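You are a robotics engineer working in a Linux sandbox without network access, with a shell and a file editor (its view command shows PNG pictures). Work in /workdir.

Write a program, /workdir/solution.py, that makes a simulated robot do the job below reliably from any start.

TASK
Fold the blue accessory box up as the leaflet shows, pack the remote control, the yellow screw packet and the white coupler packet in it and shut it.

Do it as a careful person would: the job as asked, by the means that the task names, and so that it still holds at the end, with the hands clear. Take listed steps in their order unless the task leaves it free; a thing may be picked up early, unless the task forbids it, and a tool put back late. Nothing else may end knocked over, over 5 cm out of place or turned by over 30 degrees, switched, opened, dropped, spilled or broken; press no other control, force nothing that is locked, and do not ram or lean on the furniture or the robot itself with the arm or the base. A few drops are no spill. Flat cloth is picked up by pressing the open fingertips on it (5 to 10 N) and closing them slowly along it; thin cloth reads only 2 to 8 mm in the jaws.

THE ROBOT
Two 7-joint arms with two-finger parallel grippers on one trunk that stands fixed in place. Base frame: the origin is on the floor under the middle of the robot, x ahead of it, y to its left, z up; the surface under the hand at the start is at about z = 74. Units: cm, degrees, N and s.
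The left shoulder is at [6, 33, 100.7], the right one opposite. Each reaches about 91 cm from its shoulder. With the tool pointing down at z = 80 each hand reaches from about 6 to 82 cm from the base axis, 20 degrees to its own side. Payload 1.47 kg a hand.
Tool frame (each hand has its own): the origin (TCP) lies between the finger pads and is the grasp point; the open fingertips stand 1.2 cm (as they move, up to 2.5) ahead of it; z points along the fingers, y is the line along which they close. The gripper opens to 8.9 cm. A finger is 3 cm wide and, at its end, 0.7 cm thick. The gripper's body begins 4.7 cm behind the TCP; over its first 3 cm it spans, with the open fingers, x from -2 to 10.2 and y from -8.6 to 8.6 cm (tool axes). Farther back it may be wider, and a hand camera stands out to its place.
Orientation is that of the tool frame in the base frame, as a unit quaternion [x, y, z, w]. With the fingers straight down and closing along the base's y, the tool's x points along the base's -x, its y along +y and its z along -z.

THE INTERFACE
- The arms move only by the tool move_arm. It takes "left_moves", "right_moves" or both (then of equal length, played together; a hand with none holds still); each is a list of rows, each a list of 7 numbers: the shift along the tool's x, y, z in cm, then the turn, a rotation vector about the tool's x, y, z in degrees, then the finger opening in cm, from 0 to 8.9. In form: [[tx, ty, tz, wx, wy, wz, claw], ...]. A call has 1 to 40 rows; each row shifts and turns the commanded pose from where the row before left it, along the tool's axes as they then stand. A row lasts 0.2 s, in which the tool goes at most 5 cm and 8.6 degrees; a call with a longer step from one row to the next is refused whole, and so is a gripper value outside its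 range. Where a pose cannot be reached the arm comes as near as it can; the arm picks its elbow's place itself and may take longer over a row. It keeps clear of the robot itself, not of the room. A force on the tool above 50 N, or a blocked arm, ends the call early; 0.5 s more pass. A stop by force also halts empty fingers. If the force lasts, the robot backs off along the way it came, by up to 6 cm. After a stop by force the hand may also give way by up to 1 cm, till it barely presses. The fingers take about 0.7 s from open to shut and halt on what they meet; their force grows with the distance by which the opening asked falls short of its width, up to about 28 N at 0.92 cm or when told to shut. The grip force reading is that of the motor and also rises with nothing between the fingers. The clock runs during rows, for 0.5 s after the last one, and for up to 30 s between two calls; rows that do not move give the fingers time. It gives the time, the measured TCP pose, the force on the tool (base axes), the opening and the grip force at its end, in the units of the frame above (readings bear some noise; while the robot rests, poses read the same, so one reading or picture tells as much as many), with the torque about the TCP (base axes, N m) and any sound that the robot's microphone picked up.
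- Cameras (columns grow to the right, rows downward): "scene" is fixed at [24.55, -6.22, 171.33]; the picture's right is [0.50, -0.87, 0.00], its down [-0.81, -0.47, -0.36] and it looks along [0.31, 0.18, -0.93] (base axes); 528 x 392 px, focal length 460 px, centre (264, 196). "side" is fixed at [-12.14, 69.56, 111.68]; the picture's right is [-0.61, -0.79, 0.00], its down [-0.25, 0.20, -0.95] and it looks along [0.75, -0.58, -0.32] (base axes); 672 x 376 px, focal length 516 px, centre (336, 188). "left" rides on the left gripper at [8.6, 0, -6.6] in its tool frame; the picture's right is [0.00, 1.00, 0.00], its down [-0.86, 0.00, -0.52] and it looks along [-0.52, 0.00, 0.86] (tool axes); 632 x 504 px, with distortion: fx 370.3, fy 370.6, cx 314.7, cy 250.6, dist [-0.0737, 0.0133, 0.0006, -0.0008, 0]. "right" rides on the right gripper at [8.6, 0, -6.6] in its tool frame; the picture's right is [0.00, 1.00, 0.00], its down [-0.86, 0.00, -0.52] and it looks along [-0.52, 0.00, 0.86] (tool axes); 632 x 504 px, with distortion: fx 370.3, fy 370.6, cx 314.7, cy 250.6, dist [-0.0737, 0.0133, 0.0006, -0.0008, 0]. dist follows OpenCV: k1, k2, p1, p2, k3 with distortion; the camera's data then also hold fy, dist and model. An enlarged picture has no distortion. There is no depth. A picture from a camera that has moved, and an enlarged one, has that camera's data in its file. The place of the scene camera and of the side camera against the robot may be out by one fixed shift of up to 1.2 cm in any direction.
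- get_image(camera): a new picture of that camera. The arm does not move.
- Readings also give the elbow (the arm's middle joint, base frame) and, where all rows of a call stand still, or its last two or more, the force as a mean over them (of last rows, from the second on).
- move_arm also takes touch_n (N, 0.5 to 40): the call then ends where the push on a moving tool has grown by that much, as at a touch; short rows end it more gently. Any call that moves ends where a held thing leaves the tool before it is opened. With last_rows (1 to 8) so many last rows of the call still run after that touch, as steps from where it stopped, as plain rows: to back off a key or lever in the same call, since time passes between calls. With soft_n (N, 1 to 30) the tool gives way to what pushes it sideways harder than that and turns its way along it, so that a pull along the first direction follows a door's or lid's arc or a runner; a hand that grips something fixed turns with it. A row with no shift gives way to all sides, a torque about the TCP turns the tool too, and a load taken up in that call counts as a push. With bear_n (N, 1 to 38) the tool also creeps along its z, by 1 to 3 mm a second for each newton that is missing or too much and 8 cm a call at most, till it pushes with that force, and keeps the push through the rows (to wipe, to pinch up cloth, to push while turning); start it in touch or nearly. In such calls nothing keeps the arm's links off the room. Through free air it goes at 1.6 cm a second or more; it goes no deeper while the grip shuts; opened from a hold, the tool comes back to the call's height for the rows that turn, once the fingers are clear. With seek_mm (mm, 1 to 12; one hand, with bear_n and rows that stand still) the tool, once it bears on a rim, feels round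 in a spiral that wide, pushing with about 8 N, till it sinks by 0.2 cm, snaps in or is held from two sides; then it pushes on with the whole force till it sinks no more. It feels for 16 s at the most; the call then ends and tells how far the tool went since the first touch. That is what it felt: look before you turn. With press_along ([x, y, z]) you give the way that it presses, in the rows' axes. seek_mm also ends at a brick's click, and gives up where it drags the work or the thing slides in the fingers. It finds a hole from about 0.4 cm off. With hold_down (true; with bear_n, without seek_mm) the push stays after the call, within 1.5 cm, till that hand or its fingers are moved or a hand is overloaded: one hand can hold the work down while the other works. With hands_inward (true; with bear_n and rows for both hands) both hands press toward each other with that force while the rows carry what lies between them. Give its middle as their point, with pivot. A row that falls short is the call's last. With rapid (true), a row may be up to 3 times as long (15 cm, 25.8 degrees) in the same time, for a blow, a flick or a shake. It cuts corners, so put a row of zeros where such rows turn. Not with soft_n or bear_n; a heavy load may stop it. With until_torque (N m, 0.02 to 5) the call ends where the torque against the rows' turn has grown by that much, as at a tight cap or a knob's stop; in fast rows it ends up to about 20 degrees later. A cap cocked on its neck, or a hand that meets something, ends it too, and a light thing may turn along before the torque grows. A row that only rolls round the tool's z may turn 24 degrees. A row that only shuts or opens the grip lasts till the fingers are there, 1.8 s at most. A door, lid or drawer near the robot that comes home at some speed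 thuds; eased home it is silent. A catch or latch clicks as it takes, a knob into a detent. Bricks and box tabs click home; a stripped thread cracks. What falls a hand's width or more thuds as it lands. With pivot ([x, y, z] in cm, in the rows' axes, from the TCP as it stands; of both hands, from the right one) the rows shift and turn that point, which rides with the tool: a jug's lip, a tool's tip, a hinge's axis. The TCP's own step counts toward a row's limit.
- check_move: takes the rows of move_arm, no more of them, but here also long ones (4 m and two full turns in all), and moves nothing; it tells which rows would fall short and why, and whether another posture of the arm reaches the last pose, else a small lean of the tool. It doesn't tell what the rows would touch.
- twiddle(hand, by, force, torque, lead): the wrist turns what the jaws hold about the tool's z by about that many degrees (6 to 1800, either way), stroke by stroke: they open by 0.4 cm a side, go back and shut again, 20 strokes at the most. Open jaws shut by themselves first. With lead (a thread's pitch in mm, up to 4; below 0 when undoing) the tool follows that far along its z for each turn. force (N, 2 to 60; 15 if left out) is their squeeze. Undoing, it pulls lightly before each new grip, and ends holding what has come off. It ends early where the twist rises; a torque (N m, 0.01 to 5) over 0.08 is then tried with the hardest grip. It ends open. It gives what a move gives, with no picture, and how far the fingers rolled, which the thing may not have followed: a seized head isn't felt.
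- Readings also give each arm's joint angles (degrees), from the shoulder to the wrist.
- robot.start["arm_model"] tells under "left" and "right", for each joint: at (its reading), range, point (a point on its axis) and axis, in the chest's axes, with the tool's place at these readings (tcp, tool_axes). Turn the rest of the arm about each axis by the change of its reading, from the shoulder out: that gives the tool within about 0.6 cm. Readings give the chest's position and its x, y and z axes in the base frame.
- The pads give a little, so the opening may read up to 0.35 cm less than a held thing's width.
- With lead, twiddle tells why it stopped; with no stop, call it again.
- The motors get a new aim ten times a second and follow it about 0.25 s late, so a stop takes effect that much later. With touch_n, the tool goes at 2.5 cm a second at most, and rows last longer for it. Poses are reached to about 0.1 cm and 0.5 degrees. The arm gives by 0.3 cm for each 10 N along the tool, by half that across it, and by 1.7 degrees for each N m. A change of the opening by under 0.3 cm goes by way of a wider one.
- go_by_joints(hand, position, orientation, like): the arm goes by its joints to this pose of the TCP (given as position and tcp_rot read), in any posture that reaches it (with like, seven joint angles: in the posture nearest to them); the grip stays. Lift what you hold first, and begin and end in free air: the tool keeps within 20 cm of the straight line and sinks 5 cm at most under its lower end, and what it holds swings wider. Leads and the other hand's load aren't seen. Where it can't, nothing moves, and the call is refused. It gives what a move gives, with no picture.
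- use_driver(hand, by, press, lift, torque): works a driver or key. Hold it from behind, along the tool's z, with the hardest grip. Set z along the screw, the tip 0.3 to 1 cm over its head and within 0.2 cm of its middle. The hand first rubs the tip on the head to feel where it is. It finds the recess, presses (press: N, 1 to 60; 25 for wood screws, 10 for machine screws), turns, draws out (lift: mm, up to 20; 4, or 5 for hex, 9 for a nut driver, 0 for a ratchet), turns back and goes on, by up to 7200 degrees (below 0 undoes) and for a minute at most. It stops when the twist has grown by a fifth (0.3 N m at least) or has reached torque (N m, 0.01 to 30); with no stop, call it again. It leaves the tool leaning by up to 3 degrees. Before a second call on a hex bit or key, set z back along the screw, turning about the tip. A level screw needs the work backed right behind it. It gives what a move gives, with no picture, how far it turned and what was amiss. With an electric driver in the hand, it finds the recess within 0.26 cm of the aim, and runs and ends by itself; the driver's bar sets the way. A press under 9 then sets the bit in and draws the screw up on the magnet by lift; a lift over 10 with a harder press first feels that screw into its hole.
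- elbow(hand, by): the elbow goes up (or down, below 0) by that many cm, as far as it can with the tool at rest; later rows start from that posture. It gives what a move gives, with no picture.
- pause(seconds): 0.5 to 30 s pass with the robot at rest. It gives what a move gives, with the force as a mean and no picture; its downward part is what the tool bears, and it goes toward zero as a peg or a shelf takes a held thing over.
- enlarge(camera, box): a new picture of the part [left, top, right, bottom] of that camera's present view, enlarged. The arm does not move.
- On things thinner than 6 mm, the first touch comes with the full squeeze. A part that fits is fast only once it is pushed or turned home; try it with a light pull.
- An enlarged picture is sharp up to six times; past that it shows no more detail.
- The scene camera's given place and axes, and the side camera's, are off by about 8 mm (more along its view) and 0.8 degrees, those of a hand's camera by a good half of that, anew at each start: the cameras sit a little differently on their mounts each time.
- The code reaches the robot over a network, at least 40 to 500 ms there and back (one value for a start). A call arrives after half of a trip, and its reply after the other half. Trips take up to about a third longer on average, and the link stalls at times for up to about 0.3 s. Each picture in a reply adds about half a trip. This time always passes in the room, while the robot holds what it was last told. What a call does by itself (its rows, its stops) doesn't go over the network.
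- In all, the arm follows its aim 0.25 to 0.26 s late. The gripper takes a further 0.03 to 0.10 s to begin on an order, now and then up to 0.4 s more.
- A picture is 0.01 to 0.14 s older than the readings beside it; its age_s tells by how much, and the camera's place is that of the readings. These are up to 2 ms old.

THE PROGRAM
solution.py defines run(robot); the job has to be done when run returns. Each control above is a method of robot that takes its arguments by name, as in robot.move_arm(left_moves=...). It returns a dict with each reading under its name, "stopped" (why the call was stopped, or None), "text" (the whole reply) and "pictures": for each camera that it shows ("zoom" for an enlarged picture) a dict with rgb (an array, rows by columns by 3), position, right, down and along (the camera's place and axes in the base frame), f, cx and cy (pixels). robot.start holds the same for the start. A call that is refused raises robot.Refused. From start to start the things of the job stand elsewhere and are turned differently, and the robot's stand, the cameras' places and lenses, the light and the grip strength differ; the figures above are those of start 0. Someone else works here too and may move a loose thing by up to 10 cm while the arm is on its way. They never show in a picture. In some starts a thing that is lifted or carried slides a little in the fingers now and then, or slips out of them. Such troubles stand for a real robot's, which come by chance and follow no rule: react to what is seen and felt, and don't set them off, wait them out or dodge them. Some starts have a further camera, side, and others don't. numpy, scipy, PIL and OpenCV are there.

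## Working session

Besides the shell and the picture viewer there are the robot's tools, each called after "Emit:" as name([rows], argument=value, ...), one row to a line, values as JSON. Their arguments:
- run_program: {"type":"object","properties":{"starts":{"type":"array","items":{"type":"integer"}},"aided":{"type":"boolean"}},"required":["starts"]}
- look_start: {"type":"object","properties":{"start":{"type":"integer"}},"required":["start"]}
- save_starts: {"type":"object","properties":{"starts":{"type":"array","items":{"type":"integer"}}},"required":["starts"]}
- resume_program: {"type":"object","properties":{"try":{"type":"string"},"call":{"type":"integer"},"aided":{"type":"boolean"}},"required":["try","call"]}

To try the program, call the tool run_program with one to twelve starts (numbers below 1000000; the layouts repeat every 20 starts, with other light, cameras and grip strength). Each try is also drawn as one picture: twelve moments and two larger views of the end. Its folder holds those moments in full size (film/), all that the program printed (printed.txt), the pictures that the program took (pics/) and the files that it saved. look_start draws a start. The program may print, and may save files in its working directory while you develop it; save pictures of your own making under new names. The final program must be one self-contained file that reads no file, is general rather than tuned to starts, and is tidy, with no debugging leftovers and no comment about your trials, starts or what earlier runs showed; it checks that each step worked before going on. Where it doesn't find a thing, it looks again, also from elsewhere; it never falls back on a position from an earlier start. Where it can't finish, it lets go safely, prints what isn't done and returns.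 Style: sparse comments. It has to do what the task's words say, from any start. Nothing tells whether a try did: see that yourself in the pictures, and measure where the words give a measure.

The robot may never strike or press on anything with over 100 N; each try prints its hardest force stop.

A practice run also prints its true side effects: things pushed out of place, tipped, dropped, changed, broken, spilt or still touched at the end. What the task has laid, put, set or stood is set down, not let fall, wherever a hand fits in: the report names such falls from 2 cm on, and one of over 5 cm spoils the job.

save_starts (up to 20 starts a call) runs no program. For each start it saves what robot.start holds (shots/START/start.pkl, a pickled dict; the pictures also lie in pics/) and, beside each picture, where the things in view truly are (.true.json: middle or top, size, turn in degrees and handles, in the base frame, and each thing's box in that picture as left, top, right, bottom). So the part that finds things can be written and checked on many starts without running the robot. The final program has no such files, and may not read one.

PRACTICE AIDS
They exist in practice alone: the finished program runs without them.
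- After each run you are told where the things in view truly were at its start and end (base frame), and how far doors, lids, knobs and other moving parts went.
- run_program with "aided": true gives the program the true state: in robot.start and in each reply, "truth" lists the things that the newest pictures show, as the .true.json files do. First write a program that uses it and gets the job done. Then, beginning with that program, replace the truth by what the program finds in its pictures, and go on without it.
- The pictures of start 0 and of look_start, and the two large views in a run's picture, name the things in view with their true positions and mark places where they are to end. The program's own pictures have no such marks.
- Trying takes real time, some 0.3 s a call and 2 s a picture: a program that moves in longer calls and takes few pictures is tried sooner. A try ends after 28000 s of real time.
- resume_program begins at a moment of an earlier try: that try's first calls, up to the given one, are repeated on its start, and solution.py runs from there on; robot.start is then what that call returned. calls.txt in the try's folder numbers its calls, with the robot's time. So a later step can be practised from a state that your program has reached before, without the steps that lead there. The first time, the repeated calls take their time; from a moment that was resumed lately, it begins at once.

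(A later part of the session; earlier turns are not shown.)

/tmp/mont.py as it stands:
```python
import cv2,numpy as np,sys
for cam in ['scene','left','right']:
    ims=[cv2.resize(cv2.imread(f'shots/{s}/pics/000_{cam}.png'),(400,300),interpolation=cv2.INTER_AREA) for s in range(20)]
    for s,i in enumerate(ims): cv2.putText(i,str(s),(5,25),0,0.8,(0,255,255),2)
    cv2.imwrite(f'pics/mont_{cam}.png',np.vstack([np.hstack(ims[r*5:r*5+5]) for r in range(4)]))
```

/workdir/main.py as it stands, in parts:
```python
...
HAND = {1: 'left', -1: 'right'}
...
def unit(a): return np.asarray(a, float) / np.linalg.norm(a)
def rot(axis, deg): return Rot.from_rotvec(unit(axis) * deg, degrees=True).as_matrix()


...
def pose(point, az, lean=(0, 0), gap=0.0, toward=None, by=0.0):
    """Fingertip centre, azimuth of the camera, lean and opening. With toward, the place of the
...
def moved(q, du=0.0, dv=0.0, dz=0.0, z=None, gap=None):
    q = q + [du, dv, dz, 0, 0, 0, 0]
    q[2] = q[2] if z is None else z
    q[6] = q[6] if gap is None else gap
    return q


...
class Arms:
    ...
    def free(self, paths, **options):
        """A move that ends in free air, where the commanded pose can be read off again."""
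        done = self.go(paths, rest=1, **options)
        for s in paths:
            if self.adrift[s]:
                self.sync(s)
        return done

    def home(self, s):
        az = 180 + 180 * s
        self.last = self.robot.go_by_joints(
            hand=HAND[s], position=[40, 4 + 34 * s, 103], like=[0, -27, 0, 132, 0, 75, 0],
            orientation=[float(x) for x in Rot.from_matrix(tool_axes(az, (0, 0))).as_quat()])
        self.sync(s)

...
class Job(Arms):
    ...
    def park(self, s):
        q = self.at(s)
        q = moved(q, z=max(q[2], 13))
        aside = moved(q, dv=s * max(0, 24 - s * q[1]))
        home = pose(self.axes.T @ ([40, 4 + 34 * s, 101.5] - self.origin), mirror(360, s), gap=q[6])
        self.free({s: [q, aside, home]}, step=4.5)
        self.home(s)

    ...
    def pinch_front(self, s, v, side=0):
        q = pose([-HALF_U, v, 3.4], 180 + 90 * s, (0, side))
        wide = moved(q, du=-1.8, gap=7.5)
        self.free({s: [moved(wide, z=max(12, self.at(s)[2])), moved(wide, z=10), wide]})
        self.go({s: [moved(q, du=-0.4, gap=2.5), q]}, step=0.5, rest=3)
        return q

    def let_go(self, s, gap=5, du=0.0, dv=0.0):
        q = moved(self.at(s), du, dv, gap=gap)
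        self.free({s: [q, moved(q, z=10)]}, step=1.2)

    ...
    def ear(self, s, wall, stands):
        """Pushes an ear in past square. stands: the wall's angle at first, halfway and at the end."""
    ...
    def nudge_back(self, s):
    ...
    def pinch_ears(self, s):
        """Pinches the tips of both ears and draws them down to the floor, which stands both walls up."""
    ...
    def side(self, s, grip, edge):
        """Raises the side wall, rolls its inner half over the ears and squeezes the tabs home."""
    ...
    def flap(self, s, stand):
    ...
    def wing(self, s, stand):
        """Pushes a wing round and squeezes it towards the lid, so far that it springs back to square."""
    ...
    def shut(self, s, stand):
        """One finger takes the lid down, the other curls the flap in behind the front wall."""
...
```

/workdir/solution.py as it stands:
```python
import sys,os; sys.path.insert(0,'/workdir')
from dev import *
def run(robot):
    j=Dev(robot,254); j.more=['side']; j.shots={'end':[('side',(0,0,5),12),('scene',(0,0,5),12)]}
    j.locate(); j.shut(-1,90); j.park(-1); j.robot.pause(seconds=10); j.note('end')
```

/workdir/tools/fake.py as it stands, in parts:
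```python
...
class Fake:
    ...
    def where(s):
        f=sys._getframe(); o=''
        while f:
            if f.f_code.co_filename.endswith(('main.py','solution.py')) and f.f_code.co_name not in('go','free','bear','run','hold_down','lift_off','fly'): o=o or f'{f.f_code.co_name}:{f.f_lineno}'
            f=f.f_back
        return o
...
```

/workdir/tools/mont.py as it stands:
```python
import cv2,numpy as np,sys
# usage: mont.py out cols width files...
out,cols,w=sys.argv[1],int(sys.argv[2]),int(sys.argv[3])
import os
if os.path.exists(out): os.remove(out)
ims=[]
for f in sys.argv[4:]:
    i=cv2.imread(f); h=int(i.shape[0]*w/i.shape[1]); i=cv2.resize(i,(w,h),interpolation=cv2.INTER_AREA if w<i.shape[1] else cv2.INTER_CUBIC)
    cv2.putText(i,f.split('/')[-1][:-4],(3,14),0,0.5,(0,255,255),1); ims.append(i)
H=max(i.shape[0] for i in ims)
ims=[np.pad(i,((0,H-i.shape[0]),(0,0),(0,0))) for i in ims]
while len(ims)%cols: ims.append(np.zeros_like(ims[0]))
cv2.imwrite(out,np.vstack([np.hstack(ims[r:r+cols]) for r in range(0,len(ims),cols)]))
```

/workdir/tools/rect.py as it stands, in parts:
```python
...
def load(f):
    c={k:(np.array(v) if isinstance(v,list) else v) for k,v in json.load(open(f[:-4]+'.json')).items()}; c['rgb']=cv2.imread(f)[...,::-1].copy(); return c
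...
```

```bash
cd /workdir; cat > tools/scan.py <<'E'
import sys,os,io,contextlib,itertools; sys.path.insert(0,'/workdir'); sys.path.insert(0,'/workdir/tools')
os.environ['J6']='-99'
from fake import *
from main import *
def stage(a):
    st,x,y,yaw=a
    f=Fake(0); j=Job(f); j.home(1); j.home(-1); j.origin=np.array([x,y,74.]); j.axes=rot(Z,yaw)
    if st=='A':
        j.pinch_front(1,3,20); j.ear(-1,-1,(90,90,90)); j.ear(-1,1,(58,88,65)); j.nudge_back(-1); j.home(-1)
        g=j.pinch_ears(-1); j.park(1); j.ear(1,-1,(87,87,87)); j.ear(1,1,(87,90,87)); j.home(1); g=j.side(1,g,17.3); j.let_go(-1,3); j.park(-1)
    if st=='C':
        g=pose([-2.3,9.4,2.2],360,(-12,0)); j.free({1:[moved(g,z=14),g]}); j.side(-1,g,10); j.let_go(-1,3); j.park(-1)
    if st=='L':
        j.pinch_front(1,4,20); j.flap(-1,88); j.wing(-1,88); j.park(-1); j.let_go(1); j.park(1)
        j.pinch_front(-1,-4,-20); j.wing(1,88); j.park(1); j.let_go(-1); j.park(-1); j.shut(-1,88); j.park(-1)
    return f'{st} {x} {y} {yaw}: '+'; '.join(f'{k[0].split(":")[0]} {v[1]}' for k,v in f.bad.items())
if __name__=='__main__':
    import multiprocessing as mp
    A=[sys.argv[1].split(',')]+[[int(x) for x in a.split(',')] for a in sys.argv[2:5]]
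    for o in mp.Pool(2).imap(stage,itertools.product(*A)): print(o[:170])
E
export OMP_NUM_THREADS=1 OPENBLAS_NUM_THREADS=1; time python3 tools/scan.py A 39,43,48 8,14,20,25 -12,-4,6
```

```text
A 39 8 -12: ear rjump48; ear rjump35
A 39 8 -4: ear rjump27
A 39 8 6: ear lJ4=178; ear ljump28; ear lJ4=179; side rJ7=-171
A 39 14 -12: ear rjump28; ear rjump46
A 39 14 -4: ear rjump32
A 39 14 6: ear lJ4=178; ear lJ4=178; ear lJ4=178
A 39 20 -12: ear rjump54; ear rJ1=175; ear rJ1=175; ear rJ1=175; nudge_back rsw87; nudge_back rsw84; nudge_back rsw86
A 39 20 -4: 
A 39 20 6: 
A 39 25 -12: ear rjump26; ear rJ1=175; ear rJ1=175
A 39 25 -4: 
A 39 25 6: 
A 43 8 -12: ear rjump34
A 43 8 -4: 
A 43 8 6: 
A 43 14 -12: ear rjump31
A 43 14 -4: 
A 43 14 6: 
A 43 20 -12: ear rjump32; ear rJ1=174; ear rJ1=173
A 43 20 -4: 
A 43 20 6: 
A 43 25 -12: ear rjump34; ear ljump28
A 43 25 -4: 
A 43 25 6: 
A 48 8 -12: 
A 48 8 -4: 
A 48 8 6: 
A 48 14 -12: 
A 48 14 -4: 
A 48 14 6: 
A 48 20 -12: ear lJ4=-3; ear ljump56; ear lsw-170; ear lcam low -16.3; ear lJ4=-3; ear lsw-177; ear lcam low -15.8; ear ljump197; ear lself -3.6; ear lJ1=175; ear ljump35
A 48 20 -4: 
A 48 20 6: 
A 48 25 -12: ear ljump28; ear lJ4=27
A 48 25 -4: ear ljump29
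A 48 25 6: 
real	0m33.297s
user	1m1.428s
sys	0m0.357s
```

```bash
cd /workdir; export OMP_NUM_THREADS=1 OPENBLAS_NUM_THREADS=1; python3 tools/scan.py A 40,42,45,48 11,15,19,24 0 | grep -v ': $'; python3 tools/scan.py C,L 38,42,47 10,16,22,27 -5,5 | grep -v ': $'
```

```text
C 38 27 -5: side rjump29
C 42 10 5: side ljump27
L 38 22 -5: flap rJ5=175; flap rJ5=175; shut 0.9 knuckle/cam
L 38 22 5: pinch_front lJ4=177; shut -0.6 knuckle/cam; shut 0.3 finger/cam
L 38 27 -5: flap rJ5=175; flap rJ5=175; flap rJ5=171; shut -1.8 knuckle/cam; shut rJ4=18; shut rsw-166; shut rJ4=-2; shut rsw-167; shut -0.5 finger/cam; shut rJ4=-3; shut
L 38 27 5: shut -3.2 knuckle/cam; shut rJ4=6; shut rjump38; shut rsw-167; shut rJ4=6; shut rsw-172; shut -1.6 finger/cam; shut rJ4=-3; shut rsw180; shut -2.3 knuckle/wris
L 42 22 -5: shut rJ4=-1; shut rjump34; shut rsw-166; shut rJ4=-3; shut rsw-167; shut rJ4=-3; shut rsw-180; shut rcam low -18.6; shut rjump37; shut rJ4=-3; shut rsw172; sh
L 42 22 5: shut rJ4=10; shut rjump26; shut rsw-168; shut rJ4=-3; shut rsw-169; shut rJ4=-3; shut rsw180; shut rcam low -21.1; shut rjump60; shut -1.0 knuckle/wrist; shut 
L 42 27 -5: flap rJ5=175; flap rJ5=175; shut rJ4=-3; shut rjump39; shut rsw-171; shut rcam low -1.8; shut 1.1 finger/cam; shut rJ4=15; shut rsw-172; shut rJ4=27; shut -0.
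L 42 27 5: shut -1.3 knuckle/cam; shut rjump47; shut rJ4=-3; shut rsw-173; shut rjump68; shut -0.1 knuckle/wrist; shut rJ4=-3; shut rsw180; shut -2.3 knuckle/wrist; shut 
L 47 16 5: shut rJ4=-3; shut rjump26; shut rsw-169; shut rJ4=-3; shut rsw-170; shut rJ4=-3; shut rsw180; shut rcam low -16.6; shut rjump243; shut -5.3 base/wrist; shut rs
L 47 22 -5: shut rjump74; shut rJ4=10; shut rsw-167; shut rJ4=9; shut rsw-171; shut 1.1 finger/cam; park 1.1 finger/cam
L 47 22 5: shut rJ4=7; shut rjump36; shut rsw-168; shut rJ4=11; shut rsw-174; shut rJ4=-3; shut rsw-180; shut rcam low -22.6; shut rjump188; shut -0.8 base/wrist; shut rs
L 47 27 -5: pinch_front -1.2 knuckle/cam; shut rJ4=-3; shut rjump31; shut rsw-178; shut rJ4=-3; shut rjump101; shut rsw-179; shut rJ4=-3; shut rjump36; shut rsw179; shut 
L 47 27 5: pinch_front 0.2 knuckle/cam; shut rJ4=15; shut rjump140; shut rsw-170; shut rjump117; shut rJ4=5; shut rsw-172; shut rJ4=-3; shut rsw-178; shut rjump36; shut 1
```

```bash
cd /workdir; ls runs/039_start0 runs/037_start0 runs/041_start0; ls runs/039_start0/pics | head -40; python3 tools/mont.py /tmp/m.png 3 600 runs/039_start0/z*.png runs/037_start0/l.png runs/041_start0/z22*.png shots/3/pics/000_left.png shots/7/pics/000_right.png
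```

```text
runs/037_start0:
calls.txt
film
film.png
l.png
log.pkl
pics
printed.txt
solution.py
z071_right.png

runs/039_start0:
calls.txt
film
film.png
l.png
log.pkl
pics
printed.txt
solution.py
z072_right.png
z116_left.png

runs/041_start0:
calls.txt
film
film.png
log.pkl
pics
printed.txt
solution.py
z230_scene.png
z248_scene.png
z278_side.png
z279_scene.png
092_scene.json
092_scene.png
097_scene.json
097_scene.png
098_side.json
098_side.png
099_right.json
099_right.png
100_zoom.json
100_zoom.png
103_scene.json
103_scene.png
104_side.json
104_side.png
109_scene.json
109_scene.png
110_side.json
110_side.png
115_scene.json
115_scene.png
116_side.json
116_side.png
123_scene.json
123_scene.png
124_side.json
124_side.png
126_scene.json
126_scene.png
127_side.json
127_side.png
129_scene.json
129_scene.png
130_side.json
130_side.png
132_scene.json
132_scene.png
133_side.json
133_side.png
135_scene.json
135_scene.png[ WARN:0@0.127] global loadsave.cpp:275 findDecoder imread_('runs/041_start0/z22*.png'): can't open/read file: check file path/integrity
Traceback (most recent call last):
  File "/workdir/tools/mont.py", line 8, in <module>
    i=cv2.imread(f); h=int(i.shape[0]*w/i.shape[1]); i=cv2.resize(i,(w,h),interpolation=cv2.INTER_AREA if w<i.shape[1] else cv2.INTER_CUBIC)
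                           ^^^^^^^
AttributeError: 'NoneType' object has no attribute 'shape'
```

View /tmp/m.png

```text
The path /tmp/m.png does not exist. Please provide a valid path.
```

```bash
cd /workdir; python3 tools/mont.py /tmp/m.png 3 600 runs/039_start0/z*.png runs/037_start0/l.png runs/041_start0/z230*.png shots/3/pics/000_left.png shots/7/pics/000_right.png
```

```text
(no output)
```

View /tmp/m.png

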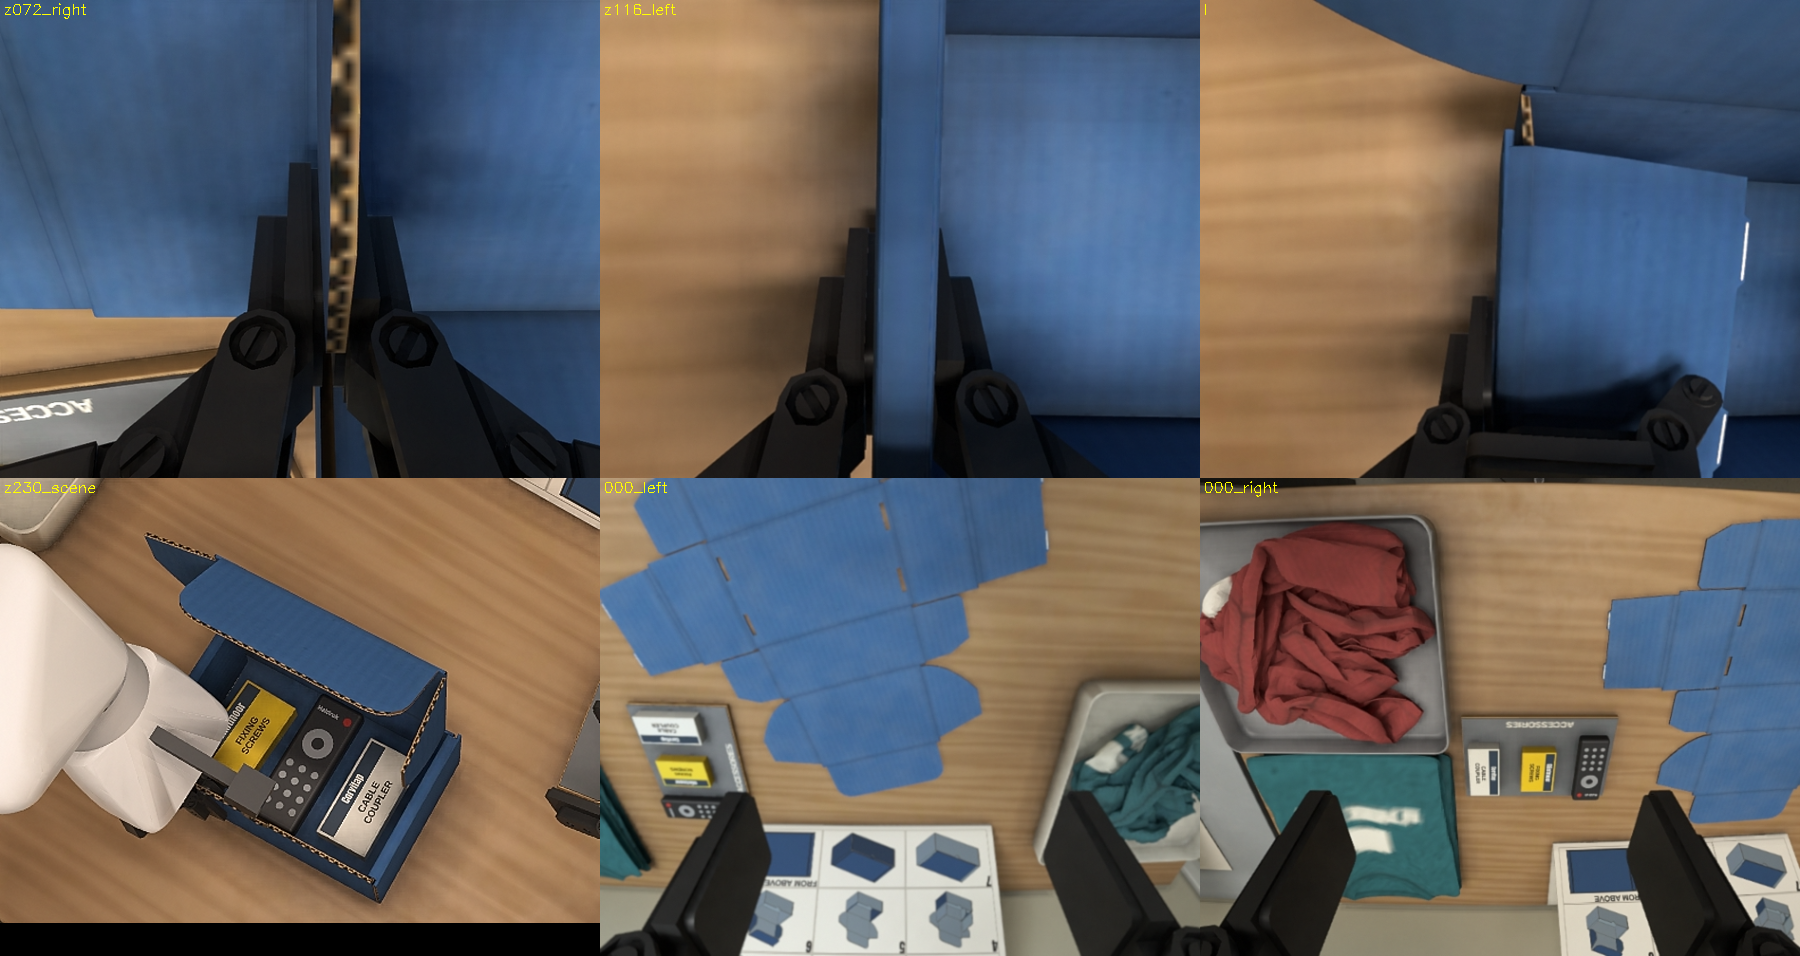

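```bash
cd /workdir; cat runs/039_start0/pics/099_right.json; echo; cat runs/039_start0/pics/100_zoom.json; echo; cat runs/039_start0/pics/097_scene.json; echo; ls runs/041_start0/pics | grep zoom; cat runs/041_start0/pics/$(ls runs/041_start0/pics | grep zoom.json | head -1); file runs/041_start0/z230_scene.png runs/039_start0/z072_right.png; df -h . | tail -1; du -sh runs; python3 -c "import cv2,scipy,numpy; print(cv2.__version__,scipy.__version__,numpy.__version__)"
```

```text
{"position": [34.85, 4.03, 85.08], "right": [0.0668, 0.9977, -0.0], "down": [0.8557, -0.0573, 0.5142], "along": [0.5131, -0.0343, -0.8576], "f": 370.3, "cx": 314.7, "cy": 250.6, "fy": 370.6, "dist": [-0.0737, 0.0133, 0.0006, -0.0008, 0], "model": "radial", "age_s": 0.042}
{"position": [34.85, 4.03, 85.08], "right": [0.0668, 0.9977, -0.0], "down": [0.8557, -0.0573, 0.5143], "along": [0.5131, -0.0344, -0.8576], "f": 528.6, "cx": 323.3, "cy": 106.1, "age_s": 0.042}
{"position": [24.55, -6.22, 171.33], "right": [0.4994, -0.8664, 0.0], "down": [-0.8089, -0.4662, -0.3583], "along": [0.3105, 0.1789, -0.9336], "f": 459.7, "cx": 264.0, "cy": 196.0, "age_s": 0.028}
266_zoom.json
266_zoom.png
285_zoom.json
285_zoom.png
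315_zoom.json
315_zoom.png
316_zoom.json
316_zoom.png
{"position": [24.55, -6.22, 171.33], "right": [0.4994, -0.8664, 0.0], "down": [-0.8089, -0.4662, -0.3583], "along": [0.3105, 0.1789, -0.9336], "f": 1139.6, "cx": 384.2, "cy": 158.8, "age_s": 0.043}/dev/vda        252G  2.0G   80G   3% /
492M	runs
4.12.0 1.16.1 2.3.5bash: file: command not found
```

```bash
cd /workdir; cp main.py tools/main_ctx5.py; cat > sight.py <<'E'
import cv2
import numpy as np
from scipy.spatial.transform import Rotation as Rot
from main import X, Y, Z, HAND, sin, cos, unit, rot

TABLE = 74.0
CARD = 0.3


def blank():
    """Each panel's parent and outline; the outline's closing edge is the crease to the parent."""
    def across(*half):
        return [*half, *[(u, -v) for u, v in half[::-1]]]

    def along(s, *half):
        return [*[(u, s * v) for u, v in half], *[(-u, s * v) for u, v in half[::-1]]]

    ear = [(6.5, 9.5), (6.5, 15.13), (11.7, 15.13), (13.05, 12.7), (13.3, 9.5)]
    wing = [(13.7, 8.7), (13.7, 9.3), (14.3, 11), (15.5, 12.7), (17, 14), (18.8, 15.1), (22.45, 15.1), (24.8, 8.7)]
    panels = {'floor': (None, across((-6.15, 9.83), (6.15, 9.83))),
              'front': ('floor', across((-6.15, 9.5), (-13.4, 9.5))),
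              'back': ('floor', across((6.15, 9.5), (13.45, 9.5))),
              'lid': ('back', across((13.45, 8.7), (25.4, 8.7))),
              'flap': ('lid', across((25.4, 8.3), (30, 8.3), (31.4, 7.7), (32, 6.3)))}
    for s, side in HAND.items():
        panels[side + ' front ear'] = 'front', [(-u, s * v) for u, v in ear]
        panels[side + ' back ear'] = 'back', [(u, s * v) for u, v in ear]
        panels[side + ' wing'] = 'lid', [(u, s * v) for u, v in wing]
        panels[side + ' outer'] = 'floor', along(s, (6.29, 9.83), (6.29, 17.14))
        panels[side + ' rim'] = side + ' outer', along(s, (6.29, 17.14), (5.88, 17.8))
        panels[side + ' inner'] = side + ' rim', along(s, (5.88, 17.8), (5.66, 24.85))
    return panels


class Card:
    """The blank as a tree of convex slabs. Its state is x, y, yaw and a fold angle for each panel."""

    def __init__(self):
        panels = blank()
        self.names = list(panels)
        self.parents = [self.names.index(parent or 'floor') for parent, _ in panels.values()]
        self.outlines = [np.pad(outline, ((0, 0), (0, 1))) for _, outline in panels.values()]
        self.planes, self.painted = np.zeros((len(panels), 10, 4)), np.ones((len(panels), 10), bool)
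        self.planes[:] = 0, 0, 1, CARD / 2
        self.planes[:, 9, 2] = -1
        self.hinges, marks = [], []
        for i, outline in enumerate(self.outlines):
            for k, (a, b) in enumerate(zip(outline, np.roll(outline, -1, 0))):
                out = unit(np.cross(b - a, Z))
                out *= np.sign(out @ (a - outline.mean(0)))
                self.planes[i, k] = *out, out @ a
                beyond = ((a + b) / 2 + 0.05 * out)[:2]
                self.painted[i, k] = any(cv2.pointPolygonTest(np.float32(o[:, :2]), beyond, False) > 0 for o in self.outlines)
                n = max(1, round(np.linalg.norm(b - a) / 0.8))
                marks += [[i, *(a + (b - a) * (j + 0.5) / n + face * Z), *unit(b - a)] for j in range(n) for face in (CARD / 2, -CARD / 2)]
            self.hinges.append(np.cross(Z, out))
        marks = np.array(marks)
        self.owner, self.marks, self.tangents = marks[:, 0].astype(int), marks[:, 1:4], marks[:, 4:]

    def frames(self, state):
        R, t = [rot(Z, state[2])], [np.array([*state[:2], TABLE + CARD / 2])]
        folds = Rot.from_rotvec(self.hinges * state[3:, None], degrees=True).as_matrix()
        for parent, outline, fold in list(zip(self.parents, self.outlines, folds))[1:]:
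            R.append(R[parent] @ fold)
            t.append(t[parent] + (R[parent] - R[-1]) @ outline[0])
        return np.array(R), np.array(t)

    def points(self, state, which=slice(None)):
        R, t = self.frames(state)
        return np.einsum('nij,nj->ni', R[self.owner[which]], self.marks[which]) + t[self.owner[which]]

    def cast(self, R, t, eye, rays):
        """The depth at which each ray first meets the card, and whether the card is blue there."""
        normals = np.einsum('pij,pkj->pki', R, self.planes[..., :3])
        room = self.planes[..., 3] + np.einsum('pki,pi->pk', normals, t - eye)
        slope = (np.float32(rays) @ np.float32(normals.reshape(-1, 3).T)).reshape(len(rays), *room.shape) + np.float32(1e-9)
        depth = np.float32(room) / slope
        enter, leave = np.where(slope < 0, depth, 0), np.where(slope > 0, depth, np.inf).min(2)
        hits = np.where(enter.max(2) < leave, enter.max(2), np.inf)
        n, panel = np.arange(len(rays)), hits.argmin(1)
        return hits[n, panel], self.painted[panel, enter[n, panel].argmax(1)] & np.isfinite(hits[n, panel])

    def match(self, state, view, offset, reach, which=None):
        """Pairs the marks that should lie on a border of the blue with the nearest such border in the picture."""
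        R, t = self.frames(state)
        eye, axes = view.frame(offset)
        points = self.points(state)
        px, depth = view.project(points, offset)
        wanted = (depth > 5) & (px > 3).all(1) & (px < view.size - 4).all(1)
        i = np.flatnonzero(wanted if which is None else wanted & which)
        step = view.project(points[i] + 0.1 * np.einsum('nij,nj->ni', R[self.owner[i]], self.tangents[i]), offset)[0] - px[i]
        normal = step[:, ::-1] * [1, -1] / (np.linalg.norm(step, axis=1, keepdims=True) + 1e-9)
        (d0, blue0), (d1, blue1) = [self.cast(R, t, eye, view.rays(px[i] + k * normal, axes)) for k in (-0.3, 0.3)]
        keep = (blue0 != blue1) & (np.minimum(d0, d1) > depth[i] - 0.5)
        i, normal = i[keep], (normal * np.where(blue0, 1, -1)[:, None])[keep]
        scale = depth[i] / view.f
        offsets = np.maximum(reach / scale, 2)[:, None] * np.linspace(-1, 1, 41)
        blue = view.sample(view.blue, px[i, None] + offsets[..., None] * normal[:, None])
        a, b = blue[:, :-1], blue[:, 1:]
        with np.errstate(all='ignore'):
            crossing = np.where((a > 0) & (b <= 0), offsets[:, :-1] + np.diff(offsets) * a / (a - b), np.inf)
        shift = crossing[np.arange(len(i)), np.abs(crossing).argmin(1)]
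        found = np.isfinite(shift)
        return i[found], (normal * scale[:, None])[found], px[i[found]] + shift[found, None] * normal[found], (shift * scale)[found]


class View:
    def __init__(self, camera, picture):
        self.camera, self.f, self.centre = camera, picture['f'], np.array([picture['cx'], picture['cy']]) - 0.5
        self.position = np.array(picture['position'], float)
        self.axes = np.column_stack([picture['right'], picture['down'], picture['along']])
        rgb = np.float32(picture['rgb'])
        if 'dist' in picture:
            K = [np.array([[self.f, 0, self.centre[0]], [0, fy, self.centre[1]], [0, 0, 1]]) for fy in (picture['fy'], self.f)]
            rgb = cv2.undistort(rgb, K[0], np.array(picture['dist'], float), None, K[1])
        self.rgb, self.size = cv2.GaussianBlur(rgb, (0, 0), 0.6), np.array(rgb.shape[1::-1])
        r, g, b = np.moveaxis(self.rgb, 2, 0)
        self.blue = np.minimum(b - r, 2.5 * (b - g)) / (r + g + b + 40) - 0.08

    def frame(self, offset):
        return self.position + self.axes @ offset[:3], self.axes @ Rot.from_rotvec(offset[3:], degrees=True).as_matrix()

    def project(self, points, offset):
        eye, axes = self.frame(offset)
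        p = (points - eye) @ axes
        return self.centre + self.f * p[..., :2] / np.maximum(p[..., 2:], 1e-3), p[..., 2]

    def rays(self, px, axes):
        return np.pad((px - self.centre) / self.f, ((0, 0), (0, 1)), constant_values=1) @ axes.T

    def sample(self, image, px):
        if not px.size:
            return np.zeros(px.shape[:2] + image.shape[2:])
        return cv2.remap(image, np.float32(px), None, cv2.INTER_LINEAR, borderValue=(np.nan,) * 3)


CAMERAS = ['scene', 'left', 'right']
MOUNT_SPREAD = [[1, 1, 1.5, 0.8, 0.8, 0.8]] + 2 * [[0.4, 0.4, 0.4, 0.45, 0.45, 0.45]]


class Tracker:
    """Keeps the card's state and the cameras' mounting errors, fitted to pictures."""

    def __init__(self):
        self.card = Card()
        self.state, self.offsets = np.zeros(3 + len(self.card.names)), np.zeros((3, 6))

    def index(self, panel):
        return 3 + self.card.names.index(panel)

    def __getitem__(self, panel):
        return self.state[self.index(panel)]

    def __setitem__(self, panel, angle):
        self.state[self.index(panel)] = angle

    def offset(self, view):
        return self.offsets[CAMERAS.index(view.camera)]

    def support(self, views, reach, state=None, which=None):
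        state = self.state if state is None else state
        misses = np.concatenate([self.card.match(state, v, self.offset(v), reach, which)[3] for v in views])
        return np.clip(1 - (misses / reach) ** 2, 0, 1).sum()

    def search(self, view):
        """Slides and turns the card's silhouette over a plan view of the blue."""
        grid = np.stack([*np.meshgrid(np.arange(0, 110, 0.5), np.arange(-50, 70, 0.5)), np.full((240, 220), TABLE)], -1)
        blue = np.float32(view.sample(view.blue, view.project(grid, self.offset(view))[0]) > 0)
        eye, best = view.frame(self.offset(view))[0], (-np.inf,)
        for yaw in range(-60, 61, 3):
            shape = np.zeros((141, 141), np.float32)
            for outline, R, t in zip(self.card.outlines, *self.card.frames(np.r_[self.state[:2], yaw, self.state[3:]])):
                p = outline @ R.T + t - eye
                p = (eye + p * (TABLE - eye[2]) / p[:, 2:])[:, :2] - self.state[:2]
                cv2.fillPoly(shape, [np.int32(np.round(2 * p + 70))], 1)
            score = cv2.filter2D(blue, -1, 2 * shape - cv2.dilate(shape, np.ones((7, 7))), borderType=cv2.BORDER_CONSTANT) / shape.sum()
            best = max(best, (score.max(), *grid.reshape(-1, 3)[score.argmax(), :2], yaw))
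        if best[0] > 0.3:
            self.state[:3] = best[1:]
        return best[0] > 0.3

    def sweep(self, views, panel, angles):
        """Takes the angle of a panel that the pictures support best."""
        riders = [self.card.names.index(panel)]
        for i, parent in enumerate(self.card.parents):
            riders += [i] * (parent in riders)

        def support(angle):
            self[panel] = angle
            return self.support(views, 0.4, which=np.isin(self.card.owner, riders))
        self[panel] = max(angles, key=support)

    def fit(self, views, spread, reach=1.0, calibrate=False):
        """Robust Gauss-Newton fit; spread tells how far each part of the state may be off."""
        n = len(self.state)
        spread = np.r_[spread, np.ravel(MOUNT_SPREAD) * calibrate]
        prior = np.r_[self.state, np.zeros(self.offsets.size)]
        free = np.flatnonzero(spread)
        for reach in np.r_[np.geomspace(reach, 0.25, 6), 0.25]:
            pairs = [(v, *self.card.match(self.state, v, self.offset(v), reach)[:3]) for v in views]

            def misses(x):
                points, offsets = self.card.points(x[:n]), x[n:].reshape(3, 6)
                return np.concatenate([((v.project(points[i], offsets[CAMERAS.index(v.camera)])[0] - px) * normal).sum(1)
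                                       for v, i, normal, px in pairs])
            x = np.r_[self.state, self.offsets.ravel()]
            r = misses(x)
            J = np.column_stack([(misses(x + 1e-3 * np.eye(len(x))[k]) - r) / 1e-3 for k in free])
            change = np.zeros(len(free))
            for k in (1, 0.5, 0.3):
                w = 1 / ((r + J @ change) ** 2 + (k * reach) ** 2) / 4
                H = J.T @ (J * w[:, None]) + np.diag(spread[free] ** -2.0)
                change = np.linalg.solve(H, (prior - x)[free] / spread[free] ** 2 - J.T @ (w * r))
            x[free] += change
            self.state, self.offsets = x[:n], x[n:].reshape(3, 6)
        self.doubt = np.zeros(len(x))
        self.doubt[free] = np.sqrt(np.diag(np.linalg.inv(H)))
        return np.count_nonzero(np.abs(r) < 0.15)
E
cat > tools/vt.py <<'E'
import sys,json,pickle,time; sys.path.insert(0,'/workdir')
from sight import *
np.set_printoptions(precision=2, suppress=True, linewidth=200)
def draw(T,v,k=1):
    im=cv2.resize(np.uint8(np.clip(v.rgb[...,::-1],0,255)),None,fx=k,fy=k,interpolation=cv2.INTER_CUBIC); o=T.offset(v); R,t=T.card.frames(T.state)
    px,d=v.project(T.card.points(T.state),o)
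    for p in px[d>5]:
        if abs(p).max()<5000: cv2.circle(im,tuple(np.int32(((p+.5)*k-.5)*16)),6,(255,0,255),-1,cv2.LINE_AA,4)
    i,n,q,m=T.card.match(T.state,v,o,0.3)
    for p,e in zip(px[i],m): cv2.circle(im,tuple(np.int32(((p+.5)*k-.5)*16)),20,(0,255,0) if abs(e)<.08 else (0,255,255) if abs(e)<.16 else (0,0,255),-1,cv2.LINE_AA,4)
    return im
if __name__=='__main__':
  for n in range(20):
    s=pickle.load(open(f'/workdir/shots/{n}/start.pkl','rb')); V=[View(c,s['pictures'][c]) for c in CAMERAS]
    t=json.load(open(f'/workdir/shots/{n}/pics/000_scene.true.json')); t=t if isinstance(t,list) else t['things']; b=[x for x in t if x['name']=='blue accessory box']
    T=Tracker(); t0=time.time(); T.state[:2]=42,16; ok=T.search(V[0]); a=T.state[:3].copy(); t1=time.time()
    sp=np.zeros(len(T.state)); sp[:3]=3,3,5; c=T.fit(V,sp,2.5,True)
    tr=np.r_[b[0]['centre'][:2],b[0]['yaw']+90] if b else a*np.nan
    print(n,ok,a-tr,T.state[:3]-tr,c,T.doubt[:3],'%.1f %.1f'%(t1-t0,time.time()-t1))
    if n==int(sys.argv[1]): cv2.imwrite('/tmp/m.png',np.hstack([draw(T,v,1.5) for v in V[1:]]))
E
export OMP_NUM_THREADS=1 OPENBLAS_NUM_THREADS=1; python3 tools/vt.py 3
```

```text
0 True [ 0.8 -0.6 -1. ] [0.49 0.42 0.08] 655 [0.3  0.3  0.29] 0.2 0.3
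1 True [-0.1  0.4  1. ] [-0.17 -0.14 -0.55] 661 [0.29 0.3  0.29] 0.3 0.4
2 True [0.6 0.2 0. ] [ 0.06  0.02 -0.31] 647 [0.29 0.3  0.28] 0.2 0.4
3 True [ 1.9  2.2 -1. ] [ 0.12  0.16 -0.22] 415 [0.38 0.41 0.38] 0.3 0.3
4 True [0.9 0.  0. ] [-0.22 -0.2  -0.32] 488 [0.31 0.32 0.29] 0.3 0.3
5 True [-1.3 -1.  -1. ] [ 0.33 -0.02 -0.14] 533 [0.3  0.3  0.29] 0.3 0.4
6 True [-2.8  1.8  2. ] [-0.41  0.28  0.59] 628 [0.29 0.3  0.28] 0.3 0.4
7 True [-0.5  0.7  0. ] [-0.3  -0.31  0.62] 652 [0.3  0.3  0.28] 0.3 0.4
8 True [-0.8 -0.1  1. ] [-0.38  0.5   0.43] 607 [0.29 0.3  0.29] 0.3 0.4
9 True [-0.2  2.1  0. ] [ 0.14 -0.2  -0.21] 575 [0.28 0.29 0.28] 0.3 0.4
10 True [1.5 0.6 2. ] [-0.2   0.36  0.62] 485 [0.3  0.3  0.29] 0.2 0.4
11 True [-0.4  0.9 -2. ] [ 0.1  -0.05 -0.05] 625 [0.29 0.3  0.29] 0.3 0.4
12 True [-1.6 -0.2  2. ] [-0.09  0.13 -0.28] 669 [0.3  0.3  0.29] 0.3 0.4
13 True [-0.1  1.2  0. ] [0.   0.27 0.03] 658 [0.29 0.29 0.29] 0.3 0.4
14 True [-0.1 -0.4  0. ] [ 0.43 -0.24  0.2 ] 485 [0.3  0.3  0.31] 0.3 0.4
15 True [ 1.8 -0.4 -1. ] [0.69 0.14 0.44] 610 [0.3  0.29 0.28] 0.3 0.4
16 True [ 2.   3.1 -1. ] [ 0.71  0.28 -0.05] 573 [0.38 0.41 0.38] 0.3 0.4
17 True [-0.3  0.6  0. ] [-0.17 -0.05  0.04] 576 [0.29 0.3  0.29] 0.3 0.3
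18 True [ 0.7 -0.9 -2. ] [-0.55 -0.2  -0.46] 452 [0.3  0.31 0.29] 0.3 0.3
19 True [ 0.5  1.9 -1. ] [-0.06 -0.19  0.67] 573 [0.3  0.3  0.28] 0.3 0.3
```

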